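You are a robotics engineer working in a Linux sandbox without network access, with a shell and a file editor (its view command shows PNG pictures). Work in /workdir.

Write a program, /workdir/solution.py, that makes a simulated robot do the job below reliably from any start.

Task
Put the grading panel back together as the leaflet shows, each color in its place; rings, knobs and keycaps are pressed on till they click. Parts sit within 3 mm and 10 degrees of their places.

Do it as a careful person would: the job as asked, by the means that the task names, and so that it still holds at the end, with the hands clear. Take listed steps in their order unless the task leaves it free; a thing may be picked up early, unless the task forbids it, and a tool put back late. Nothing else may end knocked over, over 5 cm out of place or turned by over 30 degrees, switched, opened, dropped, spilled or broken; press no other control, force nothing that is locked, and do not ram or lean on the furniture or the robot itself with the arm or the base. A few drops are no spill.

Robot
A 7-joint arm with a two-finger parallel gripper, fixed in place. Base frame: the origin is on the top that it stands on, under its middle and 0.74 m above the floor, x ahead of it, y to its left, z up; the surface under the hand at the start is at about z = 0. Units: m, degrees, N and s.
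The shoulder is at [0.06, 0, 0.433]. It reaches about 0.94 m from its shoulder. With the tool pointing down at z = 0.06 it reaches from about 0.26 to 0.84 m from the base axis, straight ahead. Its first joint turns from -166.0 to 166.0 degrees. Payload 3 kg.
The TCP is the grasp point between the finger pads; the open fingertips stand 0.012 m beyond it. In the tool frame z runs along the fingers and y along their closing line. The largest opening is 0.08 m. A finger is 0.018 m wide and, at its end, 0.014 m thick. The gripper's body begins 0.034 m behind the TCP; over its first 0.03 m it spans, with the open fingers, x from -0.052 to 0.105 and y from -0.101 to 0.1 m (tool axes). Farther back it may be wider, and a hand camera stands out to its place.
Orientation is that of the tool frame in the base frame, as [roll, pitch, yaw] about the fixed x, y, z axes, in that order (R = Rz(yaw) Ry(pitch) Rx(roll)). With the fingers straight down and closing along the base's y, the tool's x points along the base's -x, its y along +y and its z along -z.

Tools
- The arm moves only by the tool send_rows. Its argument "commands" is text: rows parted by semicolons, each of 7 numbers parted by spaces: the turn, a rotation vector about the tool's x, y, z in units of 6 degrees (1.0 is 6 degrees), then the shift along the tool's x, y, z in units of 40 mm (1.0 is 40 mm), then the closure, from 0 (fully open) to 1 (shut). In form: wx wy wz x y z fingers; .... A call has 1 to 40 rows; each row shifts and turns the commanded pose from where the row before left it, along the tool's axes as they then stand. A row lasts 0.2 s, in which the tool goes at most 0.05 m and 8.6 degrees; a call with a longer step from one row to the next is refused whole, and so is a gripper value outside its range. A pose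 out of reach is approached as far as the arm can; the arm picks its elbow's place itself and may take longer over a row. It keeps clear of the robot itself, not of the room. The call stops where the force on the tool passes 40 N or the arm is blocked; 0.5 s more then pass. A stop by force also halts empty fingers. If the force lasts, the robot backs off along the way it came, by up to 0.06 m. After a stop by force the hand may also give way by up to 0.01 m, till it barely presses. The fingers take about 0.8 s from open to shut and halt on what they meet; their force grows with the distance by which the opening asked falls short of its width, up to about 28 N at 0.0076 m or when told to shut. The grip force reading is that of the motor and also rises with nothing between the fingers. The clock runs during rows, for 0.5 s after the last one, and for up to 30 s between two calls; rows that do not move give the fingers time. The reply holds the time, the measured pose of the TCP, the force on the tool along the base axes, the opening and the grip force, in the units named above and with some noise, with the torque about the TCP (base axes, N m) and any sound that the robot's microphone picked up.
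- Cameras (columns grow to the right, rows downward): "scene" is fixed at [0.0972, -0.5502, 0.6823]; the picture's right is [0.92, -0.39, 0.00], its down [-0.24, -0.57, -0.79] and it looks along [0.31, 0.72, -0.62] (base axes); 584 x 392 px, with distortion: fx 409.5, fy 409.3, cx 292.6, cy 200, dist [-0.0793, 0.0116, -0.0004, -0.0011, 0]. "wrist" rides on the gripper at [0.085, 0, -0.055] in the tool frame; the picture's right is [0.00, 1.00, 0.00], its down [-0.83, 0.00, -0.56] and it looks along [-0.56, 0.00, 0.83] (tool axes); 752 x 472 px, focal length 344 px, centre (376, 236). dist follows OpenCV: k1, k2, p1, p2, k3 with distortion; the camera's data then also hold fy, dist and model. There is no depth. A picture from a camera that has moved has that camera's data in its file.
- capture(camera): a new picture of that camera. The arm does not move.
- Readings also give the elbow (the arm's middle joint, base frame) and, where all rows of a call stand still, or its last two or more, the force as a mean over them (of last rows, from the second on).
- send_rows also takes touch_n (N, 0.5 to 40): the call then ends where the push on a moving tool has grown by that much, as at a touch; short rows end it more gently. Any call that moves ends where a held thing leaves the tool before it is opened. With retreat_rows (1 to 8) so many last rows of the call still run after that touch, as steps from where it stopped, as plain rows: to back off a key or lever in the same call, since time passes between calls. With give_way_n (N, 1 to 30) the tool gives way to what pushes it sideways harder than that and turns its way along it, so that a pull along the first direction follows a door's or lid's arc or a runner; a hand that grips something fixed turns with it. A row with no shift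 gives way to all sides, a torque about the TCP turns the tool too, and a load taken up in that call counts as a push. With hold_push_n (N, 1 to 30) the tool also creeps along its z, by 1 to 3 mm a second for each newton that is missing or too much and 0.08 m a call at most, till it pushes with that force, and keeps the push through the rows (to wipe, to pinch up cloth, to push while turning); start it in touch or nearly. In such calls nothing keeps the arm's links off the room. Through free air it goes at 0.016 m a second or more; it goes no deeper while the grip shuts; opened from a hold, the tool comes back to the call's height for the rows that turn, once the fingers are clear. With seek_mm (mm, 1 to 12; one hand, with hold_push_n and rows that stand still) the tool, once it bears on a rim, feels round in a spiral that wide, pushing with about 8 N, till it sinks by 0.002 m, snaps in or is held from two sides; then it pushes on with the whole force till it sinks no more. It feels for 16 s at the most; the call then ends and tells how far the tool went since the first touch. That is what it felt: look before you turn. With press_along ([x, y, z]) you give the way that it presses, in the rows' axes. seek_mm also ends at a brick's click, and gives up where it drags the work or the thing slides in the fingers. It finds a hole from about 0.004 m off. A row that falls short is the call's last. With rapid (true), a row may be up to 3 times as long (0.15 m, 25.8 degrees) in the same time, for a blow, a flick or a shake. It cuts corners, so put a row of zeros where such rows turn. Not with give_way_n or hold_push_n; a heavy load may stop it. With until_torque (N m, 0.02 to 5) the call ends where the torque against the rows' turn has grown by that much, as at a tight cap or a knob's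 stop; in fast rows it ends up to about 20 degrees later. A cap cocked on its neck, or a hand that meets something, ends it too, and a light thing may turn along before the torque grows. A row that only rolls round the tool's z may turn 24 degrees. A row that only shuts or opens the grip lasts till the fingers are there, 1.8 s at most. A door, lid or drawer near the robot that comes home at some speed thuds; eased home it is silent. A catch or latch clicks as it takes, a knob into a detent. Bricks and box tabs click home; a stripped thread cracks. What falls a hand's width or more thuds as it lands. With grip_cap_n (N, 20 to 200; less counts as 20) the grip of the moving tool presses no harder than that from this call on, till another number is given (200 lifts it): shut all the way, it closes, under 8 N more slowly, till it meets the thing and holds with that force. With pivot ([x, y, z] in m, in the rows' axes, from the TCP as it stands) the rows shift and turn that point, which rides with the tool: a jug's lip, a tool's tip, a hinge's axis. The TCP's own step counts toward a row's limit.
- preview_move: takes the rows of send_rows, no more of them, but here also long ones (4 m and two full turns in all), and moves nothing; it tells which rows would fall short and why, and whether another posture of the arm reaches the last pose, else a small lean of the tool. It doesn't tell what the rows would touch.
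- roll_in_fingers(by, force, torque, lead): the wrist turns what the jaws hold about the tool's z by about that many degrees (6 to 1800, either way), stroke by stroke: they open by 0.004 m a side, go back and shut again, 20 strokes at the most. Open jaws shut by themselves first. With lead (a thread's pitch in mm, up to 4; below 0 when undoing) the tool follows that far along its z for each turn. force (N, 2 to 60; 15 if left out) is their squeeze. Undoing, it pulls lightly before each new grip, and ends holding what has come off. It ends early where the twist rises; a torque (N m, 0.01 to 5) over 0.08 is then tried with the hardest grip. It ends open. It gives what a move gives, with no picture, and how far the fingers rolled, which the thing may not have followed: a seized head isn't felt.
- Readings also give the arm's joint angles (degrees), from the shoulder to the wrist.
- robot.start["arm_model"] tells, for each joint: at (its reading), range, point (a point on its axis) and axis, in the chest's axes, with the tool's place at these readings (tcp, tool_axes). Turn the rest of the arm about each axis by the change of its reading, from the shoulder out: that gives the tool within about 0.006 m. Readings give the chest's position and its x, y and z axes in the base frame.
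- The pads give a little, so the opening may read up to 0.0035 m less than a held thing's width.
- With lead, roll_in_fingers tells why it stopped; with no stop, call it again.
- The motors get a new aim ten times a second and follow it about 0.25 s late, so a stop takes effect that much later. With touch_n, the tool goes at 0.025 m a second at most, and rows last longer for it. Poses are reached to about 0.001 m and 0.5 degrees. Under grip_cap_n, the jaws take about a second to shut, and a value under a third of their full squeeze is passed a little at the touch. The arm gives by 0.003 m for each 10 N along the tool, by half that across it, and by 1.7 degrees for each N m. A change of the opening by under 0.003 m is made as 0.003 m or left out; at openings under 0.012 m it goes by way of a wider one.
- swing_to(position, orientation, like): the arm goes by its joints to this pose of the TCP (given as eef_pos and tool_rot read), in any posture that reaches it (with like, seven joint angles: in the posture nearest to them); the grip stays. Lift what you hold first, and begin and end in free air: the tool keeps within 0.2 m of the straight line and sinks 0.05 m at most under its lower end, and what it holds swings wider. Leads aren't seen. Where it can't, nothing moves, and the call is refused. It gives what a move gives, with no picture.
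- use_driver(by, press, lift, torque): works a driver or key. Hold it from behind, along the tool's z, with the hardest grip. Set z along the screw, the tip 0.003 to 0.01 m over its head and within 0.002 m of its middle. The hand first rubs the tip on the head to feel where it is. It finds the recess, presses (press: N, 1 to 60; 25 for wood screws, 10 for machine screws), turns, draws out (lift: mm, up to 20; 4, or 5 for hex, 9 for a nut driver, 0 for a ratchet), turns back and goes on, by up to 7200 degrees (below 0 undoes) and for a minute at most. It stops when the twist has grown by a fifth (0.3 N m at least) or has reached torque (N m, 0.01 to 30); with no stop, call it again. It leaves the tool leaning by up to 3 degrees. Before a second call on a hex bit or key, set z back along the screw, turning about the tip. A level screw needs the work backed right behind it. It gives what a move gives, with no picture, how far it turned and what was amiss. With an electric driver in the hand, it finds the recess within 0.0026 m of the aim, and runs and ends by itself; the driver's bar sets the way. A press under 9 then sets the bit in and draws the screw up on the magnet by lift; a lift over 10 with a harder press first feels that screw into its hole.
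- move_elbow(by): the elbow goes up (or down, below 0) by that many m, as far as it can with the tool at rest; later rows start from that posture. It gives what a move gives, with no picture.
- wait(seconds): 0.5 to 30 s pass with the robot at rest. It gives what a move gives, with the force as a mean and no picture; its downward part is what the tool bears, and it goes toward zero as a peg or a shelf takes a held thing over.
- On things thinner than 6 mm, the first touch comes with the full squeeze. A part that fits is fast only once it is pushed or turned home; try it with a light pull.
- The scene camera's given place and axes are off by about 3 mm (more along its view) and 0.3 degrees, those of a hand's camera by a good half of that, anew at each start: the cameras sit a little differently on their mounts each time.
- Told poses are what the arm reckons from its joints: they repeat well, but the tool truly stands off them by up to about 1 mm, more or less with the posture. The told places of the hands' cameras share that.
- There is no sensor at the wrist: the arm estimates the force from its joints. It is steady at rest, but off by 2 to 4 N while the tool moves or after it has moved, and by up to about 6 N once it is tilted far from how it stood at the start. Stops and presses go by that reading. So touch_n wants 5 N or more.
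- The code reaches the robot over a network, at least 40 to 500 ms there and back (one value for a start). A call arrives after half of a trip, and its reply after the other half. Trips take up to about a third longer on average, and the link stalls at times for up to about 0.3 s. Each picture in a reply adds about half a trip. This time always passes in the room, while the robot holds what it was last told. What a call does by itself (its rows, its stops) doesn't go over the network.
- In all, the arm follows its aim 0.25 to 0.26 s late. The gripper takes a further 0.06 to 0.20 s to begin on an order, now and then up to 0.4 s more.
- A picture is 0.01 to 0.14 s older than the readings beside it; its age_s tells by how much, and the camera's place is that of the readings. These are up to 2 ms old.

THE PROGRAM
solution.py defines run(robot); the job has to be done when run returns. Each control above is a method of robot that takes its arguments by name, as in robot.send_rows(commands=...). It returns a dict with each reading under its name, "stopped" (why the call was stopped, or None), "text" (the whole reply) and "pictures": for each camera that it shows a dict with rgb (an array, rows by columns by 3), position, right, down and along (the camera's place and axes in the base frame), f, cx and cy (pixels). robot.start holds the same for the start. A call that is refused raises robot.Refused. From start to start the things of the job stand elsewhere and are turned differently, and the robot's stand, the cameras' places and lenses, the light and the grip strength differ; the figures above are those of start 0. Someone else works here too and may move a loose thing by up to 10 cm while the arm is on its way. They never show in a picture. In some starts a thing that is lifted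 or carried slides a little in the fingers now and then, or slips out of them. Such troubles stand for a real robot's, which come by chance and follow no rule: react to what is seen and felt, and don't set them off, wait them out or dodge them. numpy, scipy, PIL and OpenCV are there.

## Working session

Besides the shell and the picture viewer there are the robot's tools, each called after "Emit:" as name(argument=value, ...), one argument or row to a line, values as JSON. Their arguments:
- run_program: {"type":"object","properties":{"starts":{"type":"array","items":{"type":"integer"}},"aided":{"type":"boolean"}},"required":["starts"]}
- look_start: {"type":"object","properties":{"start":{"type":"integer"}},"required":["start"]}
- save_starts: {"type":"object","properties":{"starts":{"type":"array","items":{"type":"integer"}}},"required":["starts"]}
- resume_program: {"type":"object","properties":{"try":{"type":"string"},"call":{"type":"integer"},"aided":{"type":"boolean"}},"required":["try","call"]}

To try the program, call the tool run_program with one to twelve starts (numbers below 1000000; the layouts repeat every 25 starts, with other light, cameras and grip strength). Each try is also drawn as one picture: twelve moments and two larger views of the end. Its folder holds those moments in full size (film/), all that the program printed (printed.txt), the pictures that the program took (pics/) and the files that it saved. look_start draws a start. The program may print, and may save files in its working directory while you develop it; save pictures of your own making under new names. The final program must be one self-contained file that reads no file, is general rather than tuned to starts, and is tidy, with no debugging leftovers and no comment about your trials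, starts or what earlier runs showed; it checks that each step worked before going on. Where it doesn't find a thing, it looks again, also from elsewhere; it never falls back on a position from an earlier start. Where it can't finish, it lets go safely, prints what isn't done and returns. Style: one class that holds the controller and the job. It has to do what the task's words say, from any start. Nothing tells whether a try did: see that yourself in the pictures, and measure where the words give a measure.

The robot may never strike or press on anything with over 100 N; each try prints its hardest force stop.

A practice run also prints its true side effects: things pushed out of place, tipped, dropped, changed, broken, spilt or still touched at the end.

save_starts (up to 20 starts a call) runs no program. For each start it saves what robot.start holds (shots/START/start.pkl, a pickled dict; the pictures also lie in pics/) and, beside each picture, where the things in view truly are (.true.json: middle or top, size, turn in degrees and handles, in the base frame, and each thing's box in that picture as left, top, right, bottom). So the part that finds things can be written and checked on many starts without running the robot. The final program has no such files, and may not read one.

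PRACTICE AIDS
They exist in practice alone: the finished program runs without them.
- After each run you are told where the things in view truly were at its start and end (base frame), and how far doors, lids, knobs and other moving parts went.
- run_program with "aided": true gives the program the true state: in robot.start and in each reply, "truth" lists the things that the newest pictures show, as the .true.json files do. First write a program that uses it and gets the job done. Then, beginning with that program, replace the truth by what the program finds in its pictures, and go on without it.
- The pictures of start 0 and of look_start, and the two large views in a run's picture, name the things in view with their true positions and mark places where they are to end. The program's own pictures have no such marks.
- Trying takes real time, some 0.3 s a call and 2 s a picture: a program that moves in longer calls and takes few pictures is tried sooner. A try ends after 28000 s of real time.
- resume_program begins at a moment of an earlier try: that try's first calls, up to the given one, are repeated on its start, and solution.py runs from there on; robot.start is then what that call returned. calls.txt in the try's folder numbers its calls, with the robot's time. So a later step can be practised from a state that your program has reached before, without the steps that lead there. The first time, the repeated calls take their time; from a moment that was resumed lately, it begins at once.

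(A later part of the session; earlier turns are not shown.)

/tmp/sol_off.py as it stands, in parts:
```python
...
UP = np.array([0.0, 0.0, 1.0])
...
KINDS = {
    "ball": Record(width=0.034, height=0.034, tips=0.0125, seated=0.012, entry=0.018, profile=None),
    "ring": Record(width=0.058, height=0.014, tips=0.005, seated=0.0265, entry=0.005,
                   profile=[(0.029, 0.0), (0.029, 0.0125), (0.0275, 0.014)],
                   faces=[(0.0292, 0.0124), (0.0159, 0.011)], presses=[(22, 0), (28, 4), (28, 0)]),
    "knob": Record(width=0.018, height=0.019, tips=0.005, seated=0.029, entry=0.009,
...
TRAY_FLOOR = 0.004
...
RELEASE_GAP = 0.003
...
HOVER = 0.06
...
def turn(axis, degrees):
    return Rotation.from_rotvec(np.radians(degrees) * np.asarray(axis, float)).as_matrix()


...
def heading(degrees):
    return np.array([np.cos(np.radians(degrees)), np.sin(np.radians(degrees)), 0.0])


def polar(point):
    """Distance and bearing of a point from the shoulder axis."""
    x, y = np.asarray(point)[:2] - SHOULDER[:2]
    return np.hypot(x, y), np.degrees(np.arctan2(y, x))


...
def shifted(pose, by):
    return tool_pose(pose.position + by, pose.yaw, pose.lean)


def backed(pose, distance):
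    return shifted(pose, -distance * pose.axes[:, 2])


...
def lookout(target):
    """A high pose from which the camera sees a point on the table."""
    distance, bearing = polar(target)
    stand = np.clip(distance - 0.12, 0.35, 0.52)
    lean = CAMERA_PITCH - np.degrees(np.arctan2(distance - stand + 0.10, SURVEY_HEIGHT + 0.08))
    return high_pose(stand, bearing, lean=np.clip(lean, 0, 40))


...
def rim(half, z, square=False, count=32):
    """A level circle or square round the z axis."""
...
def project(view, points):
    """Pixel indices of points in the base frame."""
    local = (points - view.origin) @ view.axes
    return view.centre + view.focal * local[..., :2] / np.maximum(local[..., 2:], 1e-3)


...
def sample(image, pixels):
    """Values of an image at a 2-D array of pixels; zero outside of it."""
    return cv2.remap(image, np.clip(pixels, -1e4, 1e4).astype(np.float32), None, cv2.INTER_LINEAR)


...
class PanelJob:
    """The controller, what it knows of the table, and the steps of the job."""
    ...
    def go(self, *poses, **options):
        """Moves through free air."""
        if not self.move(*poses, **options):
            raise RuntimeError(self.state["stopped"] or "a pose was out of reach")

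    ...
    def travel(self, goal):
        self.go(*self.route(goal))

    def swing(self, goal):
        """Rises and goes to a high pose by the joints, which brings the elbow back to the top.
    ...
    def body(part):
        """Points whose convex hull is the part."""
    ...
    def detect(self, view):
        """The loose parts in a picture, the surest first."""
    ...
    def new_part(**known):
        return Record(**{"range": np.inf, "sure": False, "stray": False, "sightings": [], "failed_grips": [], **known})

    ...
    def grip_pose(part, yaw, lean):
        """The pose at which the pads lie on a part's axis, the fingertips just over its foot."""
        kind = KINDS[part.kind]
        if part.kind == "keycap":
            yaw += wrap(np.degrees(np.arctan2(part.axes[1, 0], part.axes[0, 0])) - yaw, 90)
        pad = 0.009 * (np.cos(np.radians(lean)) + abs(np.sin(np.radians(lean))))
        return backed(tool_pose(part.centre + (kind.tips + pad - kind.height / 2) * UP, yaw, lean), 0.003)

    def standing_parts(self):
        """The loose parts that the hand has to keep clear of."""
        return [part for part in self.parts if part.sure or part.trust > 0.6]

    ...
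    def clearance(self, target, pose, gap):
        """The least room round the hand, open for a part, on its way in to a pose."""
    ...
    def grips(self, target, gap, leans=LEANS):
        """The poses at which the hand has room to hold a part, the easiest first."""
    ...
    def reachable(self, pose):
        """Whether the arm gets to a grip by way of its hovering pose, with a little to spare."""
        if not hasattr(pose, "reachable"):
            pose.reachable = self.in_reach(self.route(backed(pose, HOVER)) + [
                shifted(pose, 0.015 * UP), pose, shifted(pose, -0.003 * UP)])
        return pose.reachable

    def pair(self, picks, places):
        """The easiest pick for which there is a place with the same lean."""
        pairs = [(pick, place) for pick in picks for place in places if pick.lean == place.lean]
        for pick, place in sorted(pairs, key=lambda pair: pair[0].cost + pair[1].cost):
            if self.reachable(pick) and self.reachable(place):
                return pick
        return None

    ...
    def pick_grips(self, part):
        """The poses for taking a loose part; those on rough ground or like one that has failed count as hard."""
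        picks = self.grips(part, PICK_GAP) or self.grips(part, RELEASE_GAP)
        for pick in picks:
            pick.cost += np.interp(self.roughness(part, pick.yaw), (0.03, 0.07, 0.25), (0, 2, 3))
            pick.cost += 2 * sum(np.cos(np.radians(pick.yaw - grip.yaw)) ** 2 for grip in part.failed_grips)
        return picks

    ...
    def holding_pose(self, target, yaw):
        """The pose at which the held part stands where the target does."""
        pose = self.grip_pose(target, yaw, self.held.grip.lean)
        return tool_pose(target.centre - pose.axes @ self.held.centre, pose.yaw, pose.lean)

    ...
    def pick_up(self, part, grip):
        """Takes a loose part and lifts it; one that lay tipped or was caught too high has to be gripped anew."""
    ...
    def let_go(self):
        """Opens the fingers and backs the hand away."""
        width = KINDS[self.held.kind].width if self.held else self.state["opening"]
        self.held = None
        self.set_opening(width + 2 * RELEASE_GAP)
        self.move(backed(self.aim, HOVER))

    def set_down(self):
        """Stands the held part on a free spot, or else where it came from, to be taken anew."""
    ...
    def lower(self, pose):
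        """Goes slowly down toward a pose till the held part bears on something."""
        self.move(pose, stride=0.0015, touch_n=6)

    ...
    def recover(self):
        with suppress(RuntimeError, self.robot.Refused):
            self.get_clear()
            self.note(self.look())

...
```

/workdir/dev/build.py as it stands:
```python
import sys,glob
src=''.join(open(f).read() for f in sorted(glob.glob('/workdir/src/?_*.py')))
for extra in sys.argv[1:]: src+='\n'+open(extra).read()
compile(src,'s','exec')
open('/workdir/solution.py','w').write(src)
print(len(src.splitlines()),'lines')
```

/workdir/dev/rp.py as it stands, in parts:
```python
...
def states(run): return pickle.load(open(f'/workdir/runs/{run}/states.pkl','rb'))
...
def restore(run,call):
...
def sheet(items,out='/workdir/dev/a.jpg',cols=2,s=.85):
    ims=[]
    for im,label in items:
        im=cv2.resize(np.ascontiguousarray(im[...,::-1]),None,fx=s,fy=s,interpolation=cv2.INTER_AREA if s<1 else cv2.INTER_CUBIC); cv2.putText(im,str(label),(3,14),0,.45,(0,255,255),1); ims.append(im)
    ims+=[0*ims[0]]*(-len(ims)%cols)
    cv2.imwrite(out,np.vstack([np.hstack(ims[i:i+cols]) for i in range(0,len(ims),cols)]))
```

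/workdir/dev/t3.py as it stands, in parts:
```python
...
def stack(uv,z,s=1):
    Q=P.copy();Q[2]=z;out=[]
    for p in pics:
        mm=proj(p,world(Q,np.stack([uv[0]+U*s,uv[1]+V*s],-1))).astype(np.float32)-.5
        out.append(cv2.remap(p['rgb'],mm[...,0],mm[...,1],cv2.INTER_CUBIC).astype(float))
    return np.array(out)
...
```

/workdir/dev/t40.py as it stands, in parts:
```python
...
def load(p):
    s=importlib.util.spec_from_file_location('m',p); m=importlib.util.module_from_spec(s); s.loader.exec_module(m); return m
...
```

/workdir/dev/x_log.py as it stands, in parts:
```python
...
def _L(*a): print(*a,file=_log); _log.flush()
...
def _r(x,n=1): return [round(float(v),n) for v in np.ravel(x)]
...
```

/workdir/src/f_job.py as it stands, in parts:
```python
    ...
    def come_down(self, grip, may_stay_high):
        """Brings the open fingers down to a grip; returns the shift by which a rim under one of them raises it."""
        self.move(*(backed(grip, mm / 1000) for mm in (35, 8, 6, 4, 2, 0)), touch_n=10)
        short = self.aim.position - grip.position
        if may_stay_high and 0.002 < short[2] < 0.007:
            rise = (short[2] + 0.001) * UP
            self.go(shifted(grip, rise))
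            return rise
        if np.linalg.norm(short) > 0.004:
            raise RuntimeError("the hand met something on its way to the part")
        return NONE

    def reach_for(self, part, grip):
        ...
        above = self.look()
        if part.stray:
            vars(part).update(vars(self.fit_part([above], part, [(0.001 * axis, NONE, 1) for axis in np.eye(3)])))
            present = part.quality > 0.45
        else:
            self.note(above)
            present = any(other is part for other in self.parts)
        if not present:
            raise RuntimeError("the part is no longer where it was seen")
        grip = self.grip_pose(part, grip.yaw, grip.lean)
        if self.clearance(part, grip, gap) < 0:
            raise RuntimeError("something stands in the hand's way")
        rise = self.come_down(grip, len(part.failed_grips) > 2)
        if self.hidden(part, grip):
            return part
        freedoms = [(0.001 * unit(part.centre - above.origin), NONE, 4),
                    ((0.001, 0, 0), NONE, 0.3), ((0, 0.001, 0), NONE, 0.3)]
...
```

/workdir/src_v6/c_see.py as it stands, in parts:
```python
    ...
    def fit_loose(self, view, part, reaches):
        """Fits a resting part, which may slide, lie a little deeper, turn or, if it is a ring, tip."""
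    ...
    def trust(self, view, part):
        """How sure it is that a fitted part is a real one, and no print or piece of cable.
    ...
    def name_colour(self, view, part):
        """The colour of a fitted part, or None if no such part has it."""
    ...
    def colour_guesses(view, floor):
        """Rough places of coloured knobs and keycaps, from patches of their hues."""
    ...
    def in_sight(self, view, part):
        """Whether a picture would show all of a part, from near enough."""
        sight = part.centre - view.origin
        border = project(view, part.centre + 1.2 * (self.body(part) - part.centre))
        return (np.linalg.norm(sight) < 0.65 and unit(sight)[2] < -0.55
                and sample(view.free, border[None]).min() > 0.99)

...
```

View /workdir/dev/a.jpg

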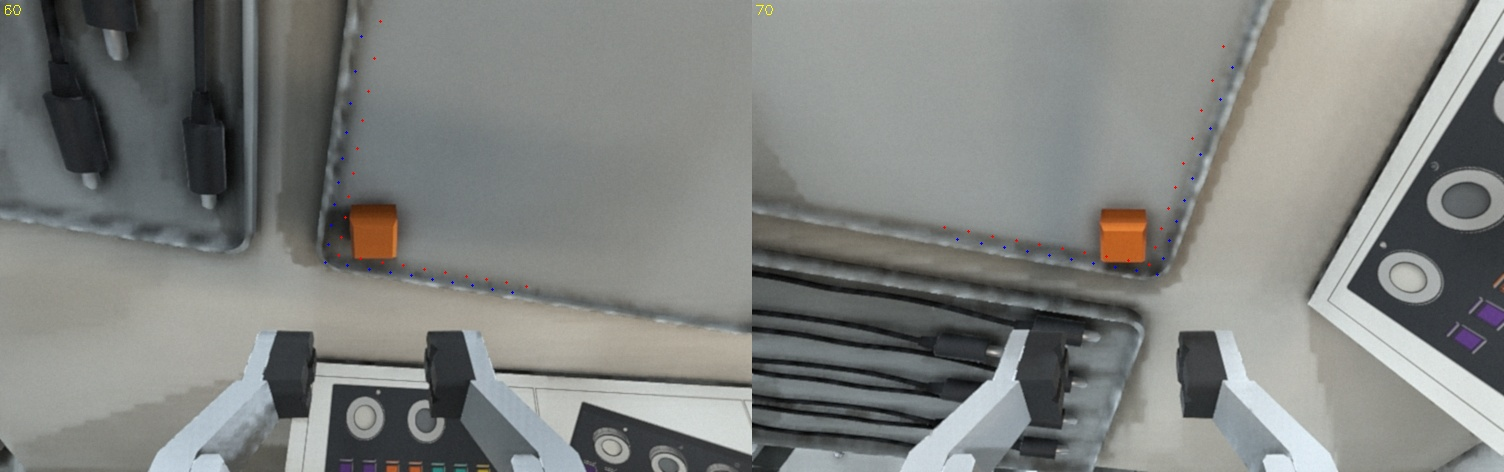

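```bash
cd /workdir && cat > dev/x_shuffle.py <<'EOF'
# practice only: the arm first puts small parts in awkward places, then the job runs for them
SHUFFLES=6
_survey=PanelJob.survey
def _shuffle(J):
    rng=np.random.default_rng(int(J.robot.start['pictures']['wrist']['rgb'][::7,::7].sum()))
    small=[p for p in J.parts if p.sure and p.kind in('knob','keycap')]
    (cx,cy),(w,h),ang=cv2.minAreaRect(np.float32([p.centre[:2] for p in small]))
    if w<h: w,h,ang=h,w,ang+90
    _L('!! tray',_r([cx*1e3,cy*1e3,w*1e3,h*1e3,ang]))
    if abs(w-.2)>.01 or abs(h-.14)>.01: return
    R=turn(UP,ang); C=np.array([cx,cy,0]); half=np.array([.135,.115,0]); old=[]; moved=[]
    for k in range(SHUFFLES):
        try:
            for _ in range(400):
                small=[p for p in J.parts if p.sure and p.kind in('knob','keycap')]
                cand=[p for p in small if polar(p.centre)[0]>.2 and all(np.linalg.norm(p.centre-m)>.008 for m in moved) and p.kind==('knob' if k%3==0 else 'keycap')]
                part=cand[rng.integers(len(cand))]
                mode=['corner','corner','corner','rim','near','near'][k]
                yaw=rng.uniform(0,90); ext=.0095*(abs(np.cos(np.radians(yaw)))+abs(np.sin(np.radians(yaw)))) if part.kind=='keycap' else .009
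                lim=half-ext-rng.uniform(.003,.012,3); lim[2]=0
                q=lim*rng.choice([-1,1],3)
                if mode=='rim': q[rng.integers(2)]*=rng.uniform(0,1)
                c=C+R@q
                if mode=='near':
                    others=[p for p in small if p is not part and p.kind=='keycap']
                    c=others[rng.integers(len(others))].centre*(1,1,0)+rng.uniform(.030,.036)*heading(rng.uniform(0,360))
                    if np.any(abs(R.T@(c-C))[:2]>lim[:2]): continue
                c[2]=TRAY_FLOOR+KINDS[part.kind].height/2
                if polar(c)[0]<.16 or min(np.linalg.norm((c-p.centre)[:2]) for p in small if p is not part)<.0299: continue
                target=Record(kind=part.kind,colour=part.colour,centre=c,axes=R@turn(UP,yaw))
                tips=KINDS[part.kind].tips; KINDS[part.kind].tips=.0085
                places=J.grips(target,.002,(0,12,20,28)); pick=places and J.pair(J.pick_grips(part),places)
                if pick: break
                KINDS[part.kind].tips=tips
            else: continue
            try:
                before=Record(**vars(part)); before.failed_grips=[]
                J.pick_up(part,pick)
                place=next(p for p in places if p.lean==pick.lean and J.reachable(p))
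                J.travel(backed(place,HOVER)); pose=J.holding_pose(target,place.yaw)
                J.go(shifted(pose,.015*UP)); J.lower(shifted(pose,-.004*UP)); J.let_go()
                J.parts.append(J.new_part(kind=part.kind,colour=part.colour,centre=c,axes=target.axes,sure=True))
                old.append(before); moved.append(c)
                _L('!! SHUFFLED',mode,part.colour,part.kind,_r(c*1e3),'yaw %.0f'%yaw)
            finally: KINDS[part.kind].tips=tips
        except RuntimeError as e:
            _L('!! shuffle trouble',e); J.recover()
            if J.held: J.set_down()
    J.parts=[p for p in J.parts if all(np.linalg.norm(p.centre-m)>.008 for m in moved)]+old
    J.free_spots=[p for p in J.parts if p.kind=='ring' and False]
    J.swing(lookout(J.panel))
def _s(J,seats,around):
    _survey(J,seats,around)
    if not hasattr(J,'shuffled'):
        J.shuffled=True; _shuffle(J); J.seats_all=J.seats
PanelJob.survey=_s
_ready=PanelJob.ready
PanelJob.ready=lambda J,seat: seat.kind in('knob','keycap') and _ready(J,seat)
_print=print
def print(*a,**k):
    if 'ball' not in str(a[0]) and 'ring' not in str(a[0]): _print(*a,**k)
PATIENCE=1500
EOF
python3 dev/build.py dev/x_log.py dev/x_shuffle.py
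```

```text
1533 lines
```

Emit:
run_program(
  starts=[572,576,580,584],
  aided=true,
)

```text
start 572: the program ran to its end; ended at 1564 s after 1063 calls; force stops 0; side effects: none; picture: runs/032_start572/film.png
truly, at the start (base frame, m): grading panel middle [0.279, 0.401, 0.019], turned -88.0 degrees; black trackball middle [0.295, 0.64, 0.022], turned 90.0 degrees; grey trackball middle [0.38, 0.64, 0.022], turned 90.0 degrees; white trackball middle [0.21, 0.64, 0.022], turned 90.0 degrees; trackball ring middle [0.09, 0.678, 0.007], turned 24.0 degrees; trackball ring middle [0.295, 0.74, 0.011], turned 90.0 degrees; trackball ring middle [0.38, 0.74, 0.011], turned 90.0 degrees; red knob middle [0.29, 0.179, 0.014], turned 86.0 degrees; green knob middle [0.282, 0.039, 0.014], turned 86.0 degrees; blue knob middle [0.336, 0.106, 0.014], turned 86.0 degrees; white knob middle [0.186, 0.115, 0.014], turned 86.0 degrees; white knob middle [0.236, 0.112, 0.014], turned 86.0 degrees; white knob middle [0.39, 0.172, 0.014], turned 86.0 degrees; yellow keycap middle [0.182, 0.045, 0.012], turned -103.0 degrees; yellow keycap middle [0.34, 0.176, 0.012], turned -94.0 degrees; teal keycap middle [0.24, 0.182, 0.012], turned -85.0 degrees
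truly, at the end (base frame, m): grading panel middle [0.279, 0.4, 0.019], turned -88.0 degrees; black trackball middle [0.295, 0.64, 0.022], turned 90.0 degrees; grey trackball middle [0.38, 0.64, 0.022], turned 90.0 degrees; white trackball middle [0.21, 0.64, 0.022], turned 90.0 degrees; trackball ring middle [0.09, 0.678, 0.007], turned 24.0 degrees; trackball ring middle [0.295, 0.74, 0.011], turned 90.0 degrees; trackball ring middle [0.38, 0.74, 0.011], turned 90.0 degrees; red knob middle [0.343, 0.518, 0.038], turned 148.0 degrees; green knob middle [0.344, 0.472, 0.038], turned 145.0 degrees; blue knob middle [0.346, 0.426, 0.038], turned 131.0 degrees; white knob middle [0.347, 0.38, 0.038], turned 129.0 degrees; white knob middle [0.349, 0.334, 0.038], turned 131.0 degrees; white knob middle [0.351, 0.288, 0.038], turned 86.0 degrees; yellow keycap middle [0.296, 0.517, 0.037], turned -87.0 degrees; yellow keycap middle [0.297, 0.484, 0.037], turned 2.0 degrees; teal keycap middle [0.298, 0.451, 0.037], turned -179.0 degrees
Not done: one orange keycap is not on its seat.
calls 1063 pics 326 real 1427 s

start 576: the program ran to its end; ended at 1191 s after 681 calls; force stops 1, the hardest at 40 N; side effects: none; picture: runs/032_start576/film.png
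truly, at the start (base frame, m): grading panel middle [0.284, 0.163, 0.019], turned -90.0 degrees; black trackball middle [0.295, 0.39, 0.022], turned 90.0 degrees; grey trackball middle [0.38, 0.39, 0.022], turned 90.0 degrees; white trackball middle [0.21, 0.39, 0.022], turned 90.0 degrees; trackball ring middle [0.002, 0.416, 0.007], turned -95.0 degrees; trackball ring middle [0.295, 0.49, 0.011], turned 90.0 degrees; trackball ring middle [0.38, 0.49, 0.011], turned 90.0 degrees; red knob middle [0.285, -0.08, 0.014], turned 91.0 degrees; green knob middle [0.288, -0.22, 0.014], turned 91.0 degrees; blue knob middle [0.337, -0.149, 0.014], turned 91.0 degrees; white knob middle [0.187, -0.152, 0.014], turned 91.0 degrees; white knob middle [0.237, -0.151, 0.014], turned 91.0 degrees; white knob middle [0.385, -0.078, 0.014], turned 91.0 degrees; yellow keycap middle [0.188, -0.222, 0.012], turned -98.0 degrees; yellow keycap middle [0.335, -0.079, 0.012], turned -89.0 degrees; teal keycap middle [0.235, -0.081, 0.012], turned -80.0 degrees
truly, at the end (base frame, m): grading panel middle [0.282, 0.162, 0.019], turned -91.0 degrees; black trackball middle [0.295, 0.39, 0.022], turned 90.0 degrees; grey trackball middle [0.38, 0.39, 0.022], turned 90.0 degrees; white trackball middle [0.21, 0.39, 0.022], turned 90.0 degrees; trackball ring middle [0.002, 0.416, 0.007], turned -95.0 degrees; trackball ring middle [0.295, 0.49, 0.011], turned 90.0 degrees; trackball ring middle [0.38, 0.49, 0.011], turned 90.0 degrees; red knob middle [0.351, 0.276, 0.038], turned 150.0 degrees; green knob middle [0.35, 0.23, 0.038], turned -180.0 degrees; blue knob middle [0.35, 0.184, 0.038], turned 149.0 degrees; white knob middle [0.349, 0.092, 0.038], turned -134.0 degrees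; white knob middle [0.349, 0.046, 0.038], turned 151.0 degrees; white knob middle [0.35, 0.138, 0.038], turned 164.0 degrees; yellow keycap middle [0.304, 0.277, 0.037], turned 89.0 degrees; yellow keycap middle [0.304, 0.244, 0.037], turned 90.0 degrees; teal keycap middle [0.303, 0.211, 0.037], turned 0.0 degrees
calls 681 pics 132 real 1017 s

start 580: the program ran to its end; ended at 1532 s after 861 calls; force stops 0; side effects: none; picture: runs/032_start580/film.png
truly, at the start (base frame, m): grading panel middle [0.242, 0.397, 0.019], turned -92.0 degrees; black trackball middle [0.285, 0.638, 0.022], turned 89.0 degrees; grey trackball middle [0.37, 0.637, 0.022], turned 89.0 degrees; white trackball middle [0.2, 0.64, 0.022], turned 89.0 degrees; trackball ring middle [0.2, 0.763, 0.011], turned 74.0 degrees; trackball ring middle [0.287, 0.738, 0.011], turned 89.0 degrees; trackball ring middle [0.372, 0.737, 0.011], turned 89.0 degrees; red knob middle [0.295, 0.175, 0.014], turned 90.0 degrees; green knob middle [0.295, 0.035, 0.014], turned 90.0 degrees; blue knob middle [0.345, 0.105, 0.014], turned 90.0 degrees; white knob middle [0.195, 0.105, 0.014], turned 90.0 degrees; white knob middle [0.245, 0.105, 0.014], turned 90.0 degrees; white knob middle [0.395, 0.175, 0.014], turned 90.0 degrees; yellow keycap middle [0.195, 0.035, 0.012], turned -99.0 degrees; yellow keycap middle [0.345, 0.175, 0.012], turned -90.0 degrees; teal keycap middle [0.245, 0.175, 0.012], turned -81.0 degrees
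truly, at the end (base frame, m): grading panel middle [0.243, 0.396, 0.019], turned -92.0 degrees; black trackball middle [0.285, 0.638, 0.022], turned 89.0 degrees; grey trackball middle [0.37, 0.637, 0.022], turned 89.0 degrees; white trackball middle [0.2, 0.64, 0.022], turned 89.0 degrees; trackball ring middle [0.2, 0.763, 0.011], turned 74.0 degrees; trackball ring middle [0.287, 0.738, 0.011], turned 89.0 degrees; trackball ring middle [0.372, 0.737, 0.011], turned 89.0 degrees; red knob middle [0.315, 0.509, 0.038], turned 120.0 degrees; green knob middle [0.313, 0.463, 0.038], turned 60.0 degrees; blue knob middle [0.311, 0.417, 0.038], turned 88.0 degrees; white knob middle [0.31, 0.371, 0.038], turned 135.0 degrees; white knob middle [0.308, 0.325, 0.038], turned 120.0 degrees; white knob middle [0.306, 0.279, 0.038], turned 105.0 degrees; yellow keycap middle [0.268, 0.511, 0.037], turned -2.0 degrees; yellow keycap middle [0.266, 0.478, 0.037], turned -1.0 degrees; teal keycap middle [0.265, 0.445, 0.037], turned -2.0 degrees
calls 861 pics 238 real 1352 s

start 584: the program ran to its end; ended at 952 s after 669 calls; force stops 0; side effects: none; picture: runs/032_start584/film.png
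truly, at the start (base frame, m): grading panel middle [0.22, 0.344, 0.019], turned 153.0 degrees; black trackball middle [0.295, 0.59, 0.022], turned 90.0 degrees; grey trackball middle [0.38, 0.59, 0.022], turned 90.0 degrees; white trackball middle [0.21, 0.59, 0.022], turned 90.0 degrees; trackball ring middle [0.295, 0.69, 0.011], turned 90.0 degrees; trackball ring middle [0.38, 0.69, 0.011], turned 90.0 degrees; red knob middle [0.287, 0.116, 0.014], turned 89.0 degrees; green knob middle [0.284, -0.024, 0.014], turned 89.0 degrees; blue knob middle [0.336, 0.045, 0.014], turned 89.0 degrees; white knob middle [0.186, 0.048, 0.014], turned 89.0 degrees; white knob middle [0.236, 0.047, 0.014], turned 89.0 degrees; white knob middle [0.387, 0.114, 0.014], turned 89.0 degrees; yellow keycap middle [0.184, -0.022, 0.012], turned -100.0 degrees; yellow keycap middle [0.337, 0.115, 0.012], turned -91.0 degrees; teal keycap middle [0.237, 0.117, 0.012], turned -82.0 degrees; teal keycap middle [0.386, 0.044, 0.012], turned -100.0 degrees
truly, at the end (base frame, m): grading panel middle [0.22, 0.344, 0.019], turned 153.0 degrees; black trackball middle [0.295, 0.59, 0.022], turned 90.0 degrees; grey trackball middle [0.38, 0.59, 0.022], turned 90.0 degrees; white trackball middle [0.21, 0.59, 0.022], turned 90.0 degrees; trackball ring middle [0.06, 0.632, 0.007], turned 162.0 degrees; trackball ring middle [0.295, 0.69, 0.011], turned 90.0 degrees; trackball ring middle [0.38, 0.69, 0.011], turned 90.0 degrees; red knob middle [0.292, 0.231, 0.038], turned 74.0 degrees; green knob middle [0.251, 0.252, 0.038], turned 118.0 degrees; blue knob middle [0.209, 0.273, 0.038], turned 148.0 degrees; white knob middle [0.086, 0.335, 0.038], turned 118.0 degrees; white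 knob middle [0.127, 0.314, 0.038], turned 178.0 degrees; white knob middle [0.168, 0.293, 0.038], turned -137.0 degrees; yellow keycap middle [0.313, 0.273, 0.037], turned 153.0 degrees; yellow keycap middle [0.284, 0.288, 0.037], turned -117.0 degrees; teal keycap middle [0.225, 0.318, 0.037], turned 63.0 degrees
calls 669 pics 151 real 879 s
```

```bash
cd /workdir && for s in 572 576 580 584; do echo "#### $s"; grep -E "SHUFFLED|trouble|tray|PRINT|regrip True" runs/032_start$s/log.txt | sed -E 's/PRINT //; s/   held.*hover (\[[^]]*\]).*/HIGH \1/; s/the hand met something on its way to the part/met/; s/the part is no longer where it was seen/gone/; s/!! SHUFFLED/S/' | uniq -c | sed -E 's/^ +1 //; s/^ +//' | tr '\n' '|'; echo; done
```

```text
#### 572
!! tray [284.3, 108.0, 200.1, 141.7, 176.5]|S corner white knob [393.3, 3.9, 13.5] yaw 14|S corner orange keycap [407.7, 200.9, 11.5] yaw 85|S corner purple keycap [174.7, 215.4, 11.5] yaw 80|S rim red knob [407.6, 122.4, 13.5] yaw 74|S near yellow keycap [365.6, 73.0, 11.5] yaw 16|S near teal keycap [259.8, 202.0, 11.5] yaw 75|HIGH [393.2, 3.2, 13.5]|teal keycap: no grip on the part is in reach|purple keycap: gone|2 purple keycap: met|HIGH [170.7, 220.8, 11.5]|orange keycap: a finger stands on something beside the part|orange keycap: the part was not found|orange keycap: met|4 orange keycap: a finger stands on something beside the part|2 orange keycap: the part was not found|2 orange keycap: met|2 orange keycap: a finger stands on something beside the part|2 orange keycap: met|orange keycap: the part was not found|2 orange keycap: a finger stands on something beside the part|orange keycap: the part was not found|Not done: one orange keycap is not on its seat.|calls 1063 pics 326 real 1427 s|
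#### 576
!! tray [285.2, -150.3, 200.4, 140.4, 1.6]|S corner white knob [403.3, -44.0, 13.5] yaw 32|S corner orange keycap [406.4, -241.8, 11.5] yaw 41|S corner purple keycap [170.2, -249.7, 11.5] yaw 13|S rim blue knob [262.7, -249.7, 13.5] yaw 31|S near orange keycap [363.1, -119.6, 11.5] yaw 29|S near teal keycap [191.9, -190.5, 11.5] yaw 72|blue knob: gone|4 white knob: a finger stands on something beside the part|HIGH [403.5, -43.7, 13.5]|purple keycap: met|purple keycap: a finger stands on something beside the part|HIGH [169.1, -254.5, 11.5]|purple keycap: a finger stands on something beside the part|purple keycap: met|HIGH [259.0, -251.5, 11.5]|2 purple keycap: met|2 orange keycap: met|HIGH [409.9, -252.1, 11.5]|HIGH [265.8, -256.6, 11.5]|purple keycap: met|purple keycap: a finger stands on something beside the part|HIGH [262.6, -254.5, 11.5]|calls 681 pics 132 real 1017 s|
#### 580
!! tray [296.1, 105.3, 200.6, 141.0, 0.0]|S corner blue knob [410.6, 10.6, 13.5] yaw 46|S corner orange keycap [413.9, 201.9, 11.5] yaw 29|S corner teal keycap [177.2, 199.2, 11.5] yaw 80|S rim green knob [325.1, 10.8, 13.5] yaw 14|S near teal keycap [326.6, 94.9, 11.5] yaw 34|S near yellow keycap [298.6, 72.5, 11.5] yaw 84|blue knob: gone|blue knob: a finger stands on something beside the part|HIGH [410.7, 10.9, 13.5]|blue knob: a finger stands on something beside the part|12 teal keycap: no grip on the part is in reach|yellow keycap: met|6 teal keycap: the part was not found|purple keycap: gone|2 purple keycap: met|purple keycap: something stands in the hand's way|2 orange keycap: met|HIGH [417.5, 201.8, 11.5]|teal keycap: met|HIGH [178.4, 203.4, 11.5]|calls 861 pics 238 real 1352 s|
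#### 584
!! tray [287.4, 46.8, 200.4, 140.5, 179.1]|S corner green knob [411.0, 144.5, 13.5] yaw 40|S corner purple keycap [403.7, -46.7, 11.5] yaw 42|S corner teal keycap [169.6, 145.1, 11.5] yaw 83|S rim white knob [278.2, -50.3, 13.5] yaw 33|S near yellow keycap [375.0, -30.8, 11.5] yaw 83|S near orange keycap [265.4, -12.8, 11.5] yaw 75|green knob: the part was not found|6 teal keycap: no grip on the part is in reach|6 yellow keycap: no grip on the part is in reach|6 teal keycap: no grip on the part is in reach|yellow keycap: no grip on the part is in reach|2 yellow keycap: met|HIGH [184.0, -23.6, 11.5]|2 purple keycap: met|HIGH [401.6, -51.0, 11.5]|2 teal keycap: met|HIGH [171.0, 144.8, 11.5]|calls 669 pics 151 real 879 s|
```

```bash
cd /workdir && f=runs/032_start572/log.txt; n=$(grep -n "orange keycap: a finger" $f | sed -n 3p | cut -d: -f1); sed -n "$((n-12)),$((n+26))p" $f | grep -v -E "preview|swing_to|recover" | sed -E "s/ J \[[^]]*\]//; s/stopped in row ([0-9]+).*/STOP\1/" | cut -c1-170; echo; grep -E -- "-- pick keycap orange|orange keycap:" $f | cut -c1-120 | tail -34 | sed 's/-- pick keycap orange//; s/pose \[[^]]*\]//; s/PRINT orange keycap: //'
```

```text
546 capture
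   note 12 sure 7 missing []
-- pick keycap orange [406.7, 207.3, 11.5] pose [406.7, 207.3, 19.0] yaw 172 twist 141 lean 0 rough 74 cost 2.2
549 send_rows 20 {} t 840.0 [407.9, 206.5, 78.1] [-179.8, 0.1, 172.2] F [-0.3, -0.5, 1.3] op 0.0331 0.0  
550 capture
   note 12 sure 7 missing []
551 send_rows 7 {'touch_n': 10} t 844.4 [407.7, 206.4, 22.9] [179.8, -0.1, 172.6] F [-0.6, -0.1, 1.6] op 0.0331 0.1 STOP7
552 capture
553 send_rows 2 {'touch_n': 10} t 845.7 [408.0, 206.7, 22.9] [179.8, -0.1, 172.6] F [0.6, 0.7, 0.8] op 0.0331 0.1 STOP2
PRINT orange keycap: a finger stands on something beside the part
554 send_rows 1 {} t 846.8 [408.0, 206.7, 22.9] [179.8, -0.1, 172.6] F [0.8, 0.5, 0.4] op 0.0389 0.1  
555 send_rows 3 {} t 848.1 [407.9, 206.5, 82.1] [179.8, -0.1, 172.6] F [-0.6, 0.5, 0.4] op 0.0389 0.0  
556 send_rows 7 {} t 850.1 [420.5, 213.7, 329.7] [179.8, -0.1, 172.6] F [0.0, 0.3, 0.7] op 0.0389 0.1  
558 capture
   note 14 sure 6 missing [('orange', 'keycap')]
560 send_rows 1 {} t 854.8 [405.8, 200.1, 329.7] [179.9, -5.8, -150.0] F [-1.4, 0.6, 1.0] op 0.0 24.8  
561 capture
   note 12 sure 6 missing [('orange', 'keycap')]
563 capture
   note 16 sure 6 missing [('orange', 'keycap')]
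565 capture
   note 15 sure 6 missing [('orange', 'keycap')]
567 capture
   note 16 sure 6 missing [('orange', 'keycap')]
569 capture
   note 16 sure 6 missing [('orange', 'keycap')]
571 capture
   note 14 sure 6 missing [('orange', 'keycap')]

 [405.1, 207.2, 11.5]  yaw 174 twist 143 lean 0 rough 81 cost 2.3
a finger stands on something beside the part
 [231.0, 45.8, 11.5]  yaw 177 twist 169 lean 28 rough 29 cost 2.9
the part was not found
 [406.0, 212.4, 11.5]  yaw 176 twist 145 lean 0 rough 108 cost 2.4
the hand met something on its way to the part
 [405.6, 207.5, 11.5]  yaw 263 twist 232 lean 0 rough 144 cost 2.7
a finger stands on something beside the part
 [406.7, 207.3, 11.5]  yaw 172 twist 141 lean 0 rough 74 cost 2.2
a finger stands on something beside the part
 [407.3, 207.8, 11.5]  yaw 172 twist 141 lean 0 rough 100 cost 2.4
a finger stands on something beside the part
 [408.3, 207.8, 11.5]  yaw 262 twist 231 lean 0 rough 125 cost 2.6
a finger stands on something beside the part
the part was not found
the part was not found
 [410.0, 207.3, 11.5]  yaw 171 twist 141 lean 0 rough 85 cost 2.3
the hand met something on its way to the part
 [409.9, 207.2, 11.5]  yaw 170 twist 140 lean 0 rough 91 cost 2.3
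the hand met something on its way to the part
 [410.6, 207.6, 11.5]  yaw 171 twist 141 lean 0 rough 99 cost 2.4
a finger stands on something beside the part
 [411.2, 207.4, 11.5]  yaw 173 twist 143 lean 0 rough 80 cost 2.3
a finger stands on something beside the part
 [410.5, 208.0, 11.5]  yaw 172 twist 141 lean 0 rough 92 cost 2.3
the hand met something on its way to the part
 [410.7, 208.4, 11.5]  yaw 172 twist 141 lean 0 rough 101 cost 2.4
the hand met something on its way to the part
the part was not found
 [410.7, 208.2, 11.5]  yaw 172 twist 142 lean 0 rough 100 cost 2.4
a finger stands on something beside the part
 [411.2, 208.3, 11.5]  yaw 171 twist 140 lean 0 rough 82 cost 2.3
a finger stands on something beside the part
the part was not found
```

```bash
cd /workdir && python3 dev/build.py >/dev/null && cat > /tmp/t.py <<'EOF'
import sys; sys.path.insert(0,'/workdir/dev')
from rp import *
run='032_start572'; items=[]
c=np.array([.408,.2067,.0115])
for call in (550,558,561,563,565,567,569,571):
    J,v,s=restore(run,call); im=v.rgb.copy()
    p=project(v,c); 
    part=Record(kind='keycap',colour='orange',centre=c,axes=turn(UP,172))
    out=[]
    for st in J.colour_guesses(v,TRAY_FLOOR):
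        if np.linalg.norm(st[0].centre-c)<.03:
            f=max((J.fit_loose(v,x,(4,3,2,2)) for x in st),key=lambda f:f.quality); out.append((st[0].colour,round(f.quality,2),round(f.shown,2),J.name_colour(v,f),round(J.trust(v,f),2)))
    f=J.fit_loose(v,part,(3,2,2))
    print(call,p.round(),J.in_sight(v,part),out,'known',round(f.quality,2),J.name_colour(v,f),round(J.trust(v,f),2))
    x,y=np.clip(p,(50,50),(700,420)).astype(int); items.append((im[y-50:y+50,x-50:x+50],call))
sheet(items,s=2.5,cols=4)
EOF
python3 /tmp/t.py; sed -n '/def fit_loose/,/def name_colour/p' src/c_see.py
```

```text
550 [380. 241.] True [('orange', np.float64(0.9), np.float64(1.0), 'orange', np.float64(0.75))] known 0.9 orange 0.75
558 [373. 218.] True [('orange', np.float64(0.72), np.float64(1.0), 'orange', np.float64(0.29))] known 0.69 orange 0.27
561 [379. 138.] True [('orange', np.float64(0.73), np.float64(1.0), 'orange', np.float64(0.29))] known 0.74 orange 0.32
563 [215. 104.] True [('orange', np.float64(0.85), np.float64(1.0), 'orange', np.float64(0.45))] known 0.84 orange 0.44
565 [263. 315.] True [('orange', np.float64(0.9), np.float64(1.0), 'orange', np.float64(0.38))] known 0.89 orange 0.37
567 [439. 330.] False [('orange', np.float64(0.68), np.float64(0.82), 'orange', np.float64(0.27))] known 0.68 orange 0.27
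569 [596. 252.] True [('orange', np.float64(0.93), np.float64(1.0), 'orange', np.float64(0.37))] known 0.93 orange 0.37
571 [545. 100.] True [('orange', np.float64(0.93), np.float64(1.0), 'orange', np.float64(0.37))] known 0.92 orange 0.37
    def fit_loose(self, view, part, reaches):
        """Fits a resting part, which may slide, lie a little deeper, turn or, if it is a ring, tip."""
        freedoms = [((0.001, 0, 0), NONE, 20), ((0, 0.001, 0), NONE, 20),
                    (0.001 * unit(part.centre - view.origin), NONE, 3 if part.kind == "ring" else 1)]
        if part.kind == "keycap":
            freedoms.append((NONE, UP, 30))
        if part.kind == "ring":
            freedoms += [(NONE, axis, 5) for axis in np.eye(3)[:2]]
        fit = self.fit_part([view], part, freedoms, reaches)
        fit.centre = on_level(view, project(view, fit.centre), part.centre[2])
        return fit

    def trust(self, view, part):
        """How sure it is that a fitted part is a real one, and no print or piece of cable.

        A real part has its outline, plain ground round it and, if it is a ball, a shadow under it.
        """
        kind = KINDS[part.kind]
        pixels = project(view, np.vstack([self.body(part), part.centre + rim(0.42 * kind.width, -kind.height / 2)]))
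        ways = rim(1.0, 0.0, count=48)[:, :2]
        border = pixels[(pixels @ ways.T).argmax(0)]
        scale = view.focal / np.linalg.norm(part.centre - view.origin)
        around = np.stack([border + ways * (2.5 + scale * gap) for gap in (0.002, 0.005, 0.008, 0.011)])
        shown = sample(view.free, around) > 0.99
        if shown.mean() < 0.5:
            return 0.0
        slopes = [(sample(view.tones, around + step) - sample(view.tones, around - step)) / 2 for step in np.eye(2)]
        clutter = np.percentile(np.linalg.norm(np.dstack(slopes), axis=2)[shown], 80)
        trust = part.quality * np.interp(clutter, (0.035, 0.07), (1.0, 0.4))
        if part.kind == "ball":
            foot = part.centre - kind.height / 2 * UP
            pixels = project(view, self.outline(view, part)[0])
            pixels += 2.0 * unit(pixels - pixels.mean(0))
            nearest = np.argsort(np.linalg.norm(on_level(view, pixels, foot[2]) - foot, axis=1))[:8]
            shadow = (np.median(sample(view.tones, around)[shown][:, 0])
                      - np.median(sample(view.tones, pixels[None, nearest])[0, :, 0]))
            trust *= np.interp(shadow, (0.05, 0.2), (0.4, 1.0))
        return trust

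    @staticmethod
    def shade(view, part):
        """The colour of a part's face and of what lies round it."""
        kind = KINDS[part.kind]
        spread = 0.75 if part.kind == "ring" else 0.5
        lift = 0.0 if part.kind == "ball" else kind.height / 2
        face = part.centre + rim(spread * kind.width / 2, lift)
        ground = part.centre + rim(kind.width / 2 + 0.018, -kind.height / 2)
        colours = []
        for points in (face, ground):
            pixels = project(view, points)[None]
            shown = sample(view.free, pixels)[0] > 0.99
            values = sample(view.rgb, pixels)[0][shown]
            colours.append(np.median(values, axis=0) if len(values) else np.ones(3))
        return colours

    def name_colour(self, view, part):
```

View /workdir/dev/a.jpg

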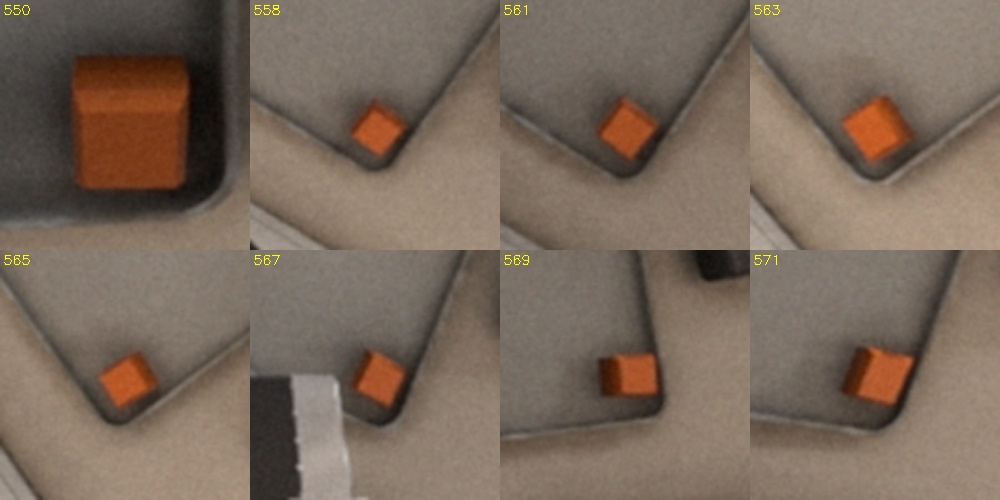

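```bash
cd /workdir && cat > dev/t50.py <<'EOF'
import sys,re; sys.path.insert(0,'/workdir/dev')
from rp import *
import multiprocessing as mp
def slopes_of(view,part):
    kind=KINDS[part.kind]
    pixels=project(view,np.vstack([PanelJob.body(part),part.centre+rim(0.42*kind.width,-kind.height/2)]))
    ways=rim(1.0,0.0,count=48)[:,:2]; border=pixels[(pixels@ways.T).argmax(0)]
    scale=view.focal/np.linalg.norm(part.centre-view.origin)
    around=np.stack([border+ways*(2.5+scale*gap) for gap in (0.002,0.005,0.008,0.011)])
    shown=sample(view.free,around)>0.99
    sl=[(sample(view.tones,around+s)-sample(view.tones,around-s))/2 for s in np.eye(2)]
    return np.where(shown,np.linalg.norm(np.dstack(sl),axis=2),np.nan)
def one(run):
    L=open(f'/workdir/runs/{run}/log.txt').read()
    picks=[(m[0],np.array(eval(m[1]))/1e3) for m in re.findall(r'-- pick (\w+) \w+ (\[.*?\])',L)]
    picks+=[(m[0],np.array(eval(m[1]))/1e3) for m in re.findall(r'SHUFFLED \w+ \w+ (\w+) (\[.*?\])',L)]
    S=[s for s in states(run) if s['panel'] is not None and s['state']['eef_pos'][2]>.25 and not s['held']]
    if run.startswith('032'): S=S[10::max(1,len(S)//25)]
    else: S=S[:7]
    out=[]
    for s in S:
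        J,v,_=restore(run,s['call']); J.parts=[]
        for seat in J.seats:
            if run.startswith('032'): seat.done=seat.kind in('ball','ring')
        t0=J.trust
        def t(view,fit):
            r=t0(view,fit)
            d=min([np.linalg.norm((c-fit.centre)[:2]) for k,c in picks if k==fit.kind] or [1])
            dany=min([np.linalg.norm((c-fit.centre)[:2]) for k,c in picks] or [1])
            out.append(dict(run=run,call=s['call'],kind=fit.kind,colour=fit.colour,c=fit.centre,q=fit.quality,t=r,d=d,dany=dany,sl=slopes_of(view,fit))); return r
        J.trust=t; J.detect(v)
    return out
if __name__=='__main__':
    runs=[os.path.basename(os.path.dirname(f)) for f in sorted(glob.glob('/workdir/runs/0[13]*/states.pkl')) if re.search(r'/(016|018|032)_',f)]
    print(len(runs))
    with mp.Pool(2) as P: R=sum(P.map(one,runs,1),[])
    pickle.dump(R,open('/workdir/dev/t50.pkl','wb')); print(len(R))
EOF
time OMP_NUM_THREADS=1 timeout 570 python3 dev/t50.py
```

```text
28
3291
real	1m53.640s
user	3m25.765s
sys	0m7.592s
```

```bash
cd /workdir && cat > dev/t51.py <<'EOF'
import pickle,numpy as np,warnings; warnings.simplefilter('ignore')
R=pickle.load(open('/workdir/dev/t50.pkl','rb'))
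R=[r for r in R if r['t']>0]
for r in R:
    sl=r['sl']; r['full']=np.nanpercentile(sl,80)
    r['rest']=r['t']/np.interp(r['full'],(.035,.07),(1,.4))
    H=[np.roll(sl,k,1)[:,:24] for k in range(0,48,4)]
    r['half']=np.nanmin([np.nanpercentile(h,80) if np.isfinite(h).mean()>.7 else np.nan for h in H]+[r['full']])
    for p in (50,60,70): r['p%d'%p]=np.nanpercentile(sl,p)
G={'true':[r for r in R if r['d']<.008 and not r['run'].startswith('032')],'corner':[r for r in R if r['d']<.008 and r['run'].startswith('032') and r['full']>.045 and r['kind'] in('knob','keycap')],
   'false':[r for r in R if r['dany']>.035 and not r['run'].startswith('032')]}
G['false vivid']=[r for r in G['false'] if r['colour'] not in('white','grey','silver')]
for g,A in G.items():
    print(g,len(A),{k:np.round(np.percentile([r[k] for r in A],[5,25,50,75,95]),3).tolist() for k in('rest','full','half','p50','p60')})
F=lambda x,a=.035,b=.07:np.interp(x,(a,b),(1,.4))
for name,f in {'old':lambda r:F(r['full']),'half':lambda r:F(r['half']),'mean':lambda r:(F(r['full'])+F(r['half']))/2,'mean25':lambda r:(F(r['full'])+F(r['half'],.02,.04))/2,'max.6':lambda r:max(F(r['full']),.65*F(r['half'],.02,.04)),'p60':lambda r:F(r['p60'],.025,.05),'p50':lambda r:F(r['p50'],.02,.04)}.items():
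    print(name,{g:[int(sum(r['rest']*f(r)>th for r in A)) for th in(.3,.4,.6)] for g,A in G.items()})
EOF
python3 dev/t51.py
```

```text
true 1412 {'rest': [0.627, 0.765, 0.861, 0.93, 0.979], 'full': [0.017, 0.02, 0.023, 0.027, 0.035], 'half': [0.01, 0.013, 0.016, 0.019, 0.025], 'p50': [0.01, 0.011, 0.013, 0.015, 0.018], 'p60': [0.012, 0.014, 0.015, 0.018, 0.022]}
corner 128 {'rest': [0.647, 0.771, 0.871, 0.924, 0.976], 'full': [0.05, 0.064, 0.083, 0.097, 0.135], 'half': [0.02, 0.026, 0.036, 0.051, 0.101], 'p50': [0.017, 0.023, 0.028, 0.033, 0.046], 'p60': [0.022, 0.028, 0.035, 0.045, 0.064]}
false 836 {'rest': [0.212, 0.514, 0.637, 0.758, 0.92], 'full': [0.02, 0.051, 0.069, 0.118, 0.171], 'half': [0.007, 0.023, 0.041, 0.069, 0.132], 'p50': [0.005, 0.012, 0.02, 0.03, 0.087], 'p60': [0.009, 0.019, 0.031, 0.048, 0.106]}
false vivid 298 {'rest': [0.463, 0.517, 0.64, 0.843, 0.933], 'full': [0.021, 0.057, 0.077, 0.147, 0.189], 'half': [0.015, 0.026, 0.044, 0.106, 0.145], 'p50': [0.01, 0.019, 0.026, 0.073, 0.103], 'p60': [0.014, 0.028, 0.039, 0.091, 0.128]}
old {'true': [1412, 1412, 1362], 'corner': [108, 36, 15], 'false': [389, 214, 88], 'false vivid': [145, 97, 50]}
half {'true': [1412, 1412, 1364], 'corner': [126, 107, 90], 'false': [570, 494, 257], 'false vivid': [184, 174, 118]}
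mean {'true': [1412, 1412, 1364], 'corner': [126, 101, 52], 'false': [552, 389, 136], 'false vivid': [179, 146, 88]}
mean25 {'true': [1412, 1411, 1352], 'corner': [114, 70, 23], 'false': [420, 218, 98], 'false vivid': [152, 105, 62]}
max.6 {'true': [1412, 1412, 1362], 'corner': [112, 66, 16], 'false': [417, 233, 88], 'false vivid': [155, 105, 50]}
p60 {'true': [1412, 1412, 1364], 'corner': [123, 96, 74], 'false': [563, 476, 252], 'false vivid': [181, 157, 94]}
p50 {'true': [1412, 1412, 1363], 'corner': [124, 105, 74], 'false': [612, 550, 342], 'false vivid': [187, 181, 125]}
```

```bash
cd /workdir && cat >> dev/t51.py <<'EOF'
from collections import Counter
print('-----')
for lo,hi in((.02,.06),(.06,.09),(.09,.12),(.12,2)):
    A=[r for r in R if lo<r['dany']<=hi and not r['run'].startswith('032')]
    print(lo,hi,len(A),'old>.4',dict(Counter((r['colour'],r['kind']) for r in A if r['t']>.4)),'\n    new>.4 extra',dict(Counter((r['colour'],r['kind']) for r in A if r['t']<=.4 and r['rest']*np.interp(r['full'],(.035,.07),(1,.6))>.4)))
print([round(r['rest'],2) for r in G['corner'] if r['rest']<.7])
EOF
python3 dev/t51.py | sed -n '/-----/,$p'
```

```text
-----
0.02 0.06 29 old>.4 {('grey', 'ball'): 2, ('blue', 'knob'): 3, ('yellow', 'keycap'): 8, ('teal', 'keycap'): 2, ('white', 'knob'): 3, ('orange', 'keycap'): 2, ('silver', 'ring'): 1} 
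    new>.4 extra {}
0.06 0.09 5 old>.4 {('orange', 'keycap'): 3, ('yellow', 'keycap'): 1} 
    new>.4 extra {}
0.09 0.12 30 old>.4 {('white', 'knob'): 3, ('red', 'knob'): 3, ('purple', 'keycap'): 3} 
    new>.4 extra {('white', 'knob'): 7}
0.12 2 780 old>.4 {('red', 'knob'): 12, ('green', 'knob'): 23, ('blue', 'knob'): 25, ('white', 'knob'): 70, ('silver', 'ring'): 16, ('grey', 'ball'): 27, ('orange', 'keycap'): 4, ('yellow', 'keycap'): 3, ('teal', 'keycap'): 3, ('purple', 'keycap'): 4} 
    new>.4 extra {('white', 'knob'): 159, ('yellow', 'keycap'): 5, ('teal', 'keycap'): 11, ('red', 'knob'): 18, ('grey', 'ball'): 20, ('silver', 'ring'): 1, ('orange', 'keycap'): 7, ('green', 'knob'): 13, ('blue', 'knob'): 4, ('purple', 'keycap'): 1}
[np.float64(0.61), np.float64(0.67), np.float64(0.68), np.float64(0.68), np.float64(0.57), np.float64(0.65), np.float64(0.69), np.float64(0.67), np.float64(0.65), np.float64(0.68), np.float64(0.68), np.float64(0.6), np.float64(0.64), np.float64(0.65), np.float64(0.62), np.float64(0.67)]
```

```bash
cd /workdir && cat > /tmp/t.py <<'EOF'
import sys,re; sys.path.insert(0,'/workdir/dev')
from rp import *
for run in ('032_start572','032_start580','032_start584'):
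    L=open(f'/workdir/runs/{run}/log.txt').read().splitlines(); seen=set()
    for i,l in enumerate(L):
        if l.startswith('PRINT') and 'no grip' in l and l not in seen:
            seen.add(l); col=l.split()[1]
            call=[int(x.split()[0]) for x in L[i:i+12] if re.match(r'\d+ capture',x)][0]
            J,v,s=restore(run,call)
            def rooms(p): return [round(1e3*max(J.clearance(p,J.grip_pose(p,y,l),RELEASE_GAP) for l in (0,12,20,28,36,44)),1) for y in (0,90,180,270)]
            for p in J.parts:
                if p.sure and p.colour==col:
                    print(run[-3:],col,(p.centre*1e3).round()[:2],'grips',len(J.grips(p,RELEASE_GAP)),rooms(p))
                    for o in J.standing_parts():
                        d=np.linalg.norm((o.centre-p.centre)[:2])
                        if 0<d<.046: print('      nb',o.colour,o.kind,o.sure,round(d*1e3,1),'grips',len(J.grips(o,RELEASE_GAP)),rooms(o))
EOF
python3 /tmp/t.py | sed 's/np.float64//g'; f=runs/032_start580/log.txt; grep -E "FILL|-- pick|PRINT" $f | sed -n '/FILL keycap/,$p' | grep -E "teal" | cut -c1-70 | uniq -c | head -30;  grep -E "FILL|-- pick|PRINT" runs/032_start584/log.txt | grep green | cut -c1-80
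```

```text
572 teal [238. 181.] grips 0 [(1.9), (-8.6), (1.2), (-12.0)]
      nb teal keycap False 29.2 grips 4 [(-4.7), (5.4), (-3.7), (5.4)]
580 teal [326.  97.] grips 0 [(-0.1), (-2.5), (-0.3), (-2.5)]
      nb yellow keycap True 35.8 grips 9 [(-4.3), (6.0), (-3.7), (6.0)]
      nb purple keycap True 31.8 grips 0 [(-3.5), (-5.3), (-3.6), (-4.8)]
584 teal [171. 144.] grips 0 [(-12.4), (-14.9), (0.3), (-14.9)]
      nb purple keycap True 33.0 grips 1 [(-11.3), (-14.0), (0.5), (-14.0)]
584 yellow [184. -23.] grips 0 [(-26.0), (-67.7), (-2.9), (-65.1)]
      1 === FILL keycap teal (-0.01648, 0.0201) [265.0, 412.7, 37.7]
      6 PRINT teal keycap: no grip on the part is in reach
      1 === FILL keycap teal (-0.049440000000000005, 0.0201) [266.0, 445.7, 37
      6 PRINT teal keycap: no grip on the part is in reach
      1 === FILL keycap teal (-0.01648, 0.0201) [265.3, 412.7, 37.7]
      1 -- pick keycap teal [326.0, 97.8, 11.5] pose [326.0, 97.8, 19.0] yaw 1
      1 === FILL keycap teal (-0.049440000000000005, 0.0201) [266.0, 445.5, 37
      6 PRINT teal keycap: the part was not found
      1 === FILL keycap teal (-0.049440000000000005, 0.0201) [265.9, 444.9, 37
      1 -- pick keycap teal [177.2, 199.4, 11.5] pose [178.6, 199.2, 21.8] yaw
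      1 PRINT teal keycap: the hand met something on its way to the part
      1 -- pick keycap teal [178.7, 200.4, 11.5] pose [180.0, 200.1, 21.8] yaw
      1 -- pick keycap teal [299.8, 72.9, 11.7] pose [300.4, 73.0, 20.8] yaw 1
-- pick knob green [286.3, -22.9, 13.5] pose [286.9, -22.9, 26.1] yaw 180 twist 
=== FILL knob green (-0.06885000000000001, 0.06705) [251.6, 253.6, 38.8]
PRINT green knob: the part was not found
-- pick knob green [411.2, 144.5, 13.5] pose [411.2, 144.5, 21.0] yaw 180 twist 
```

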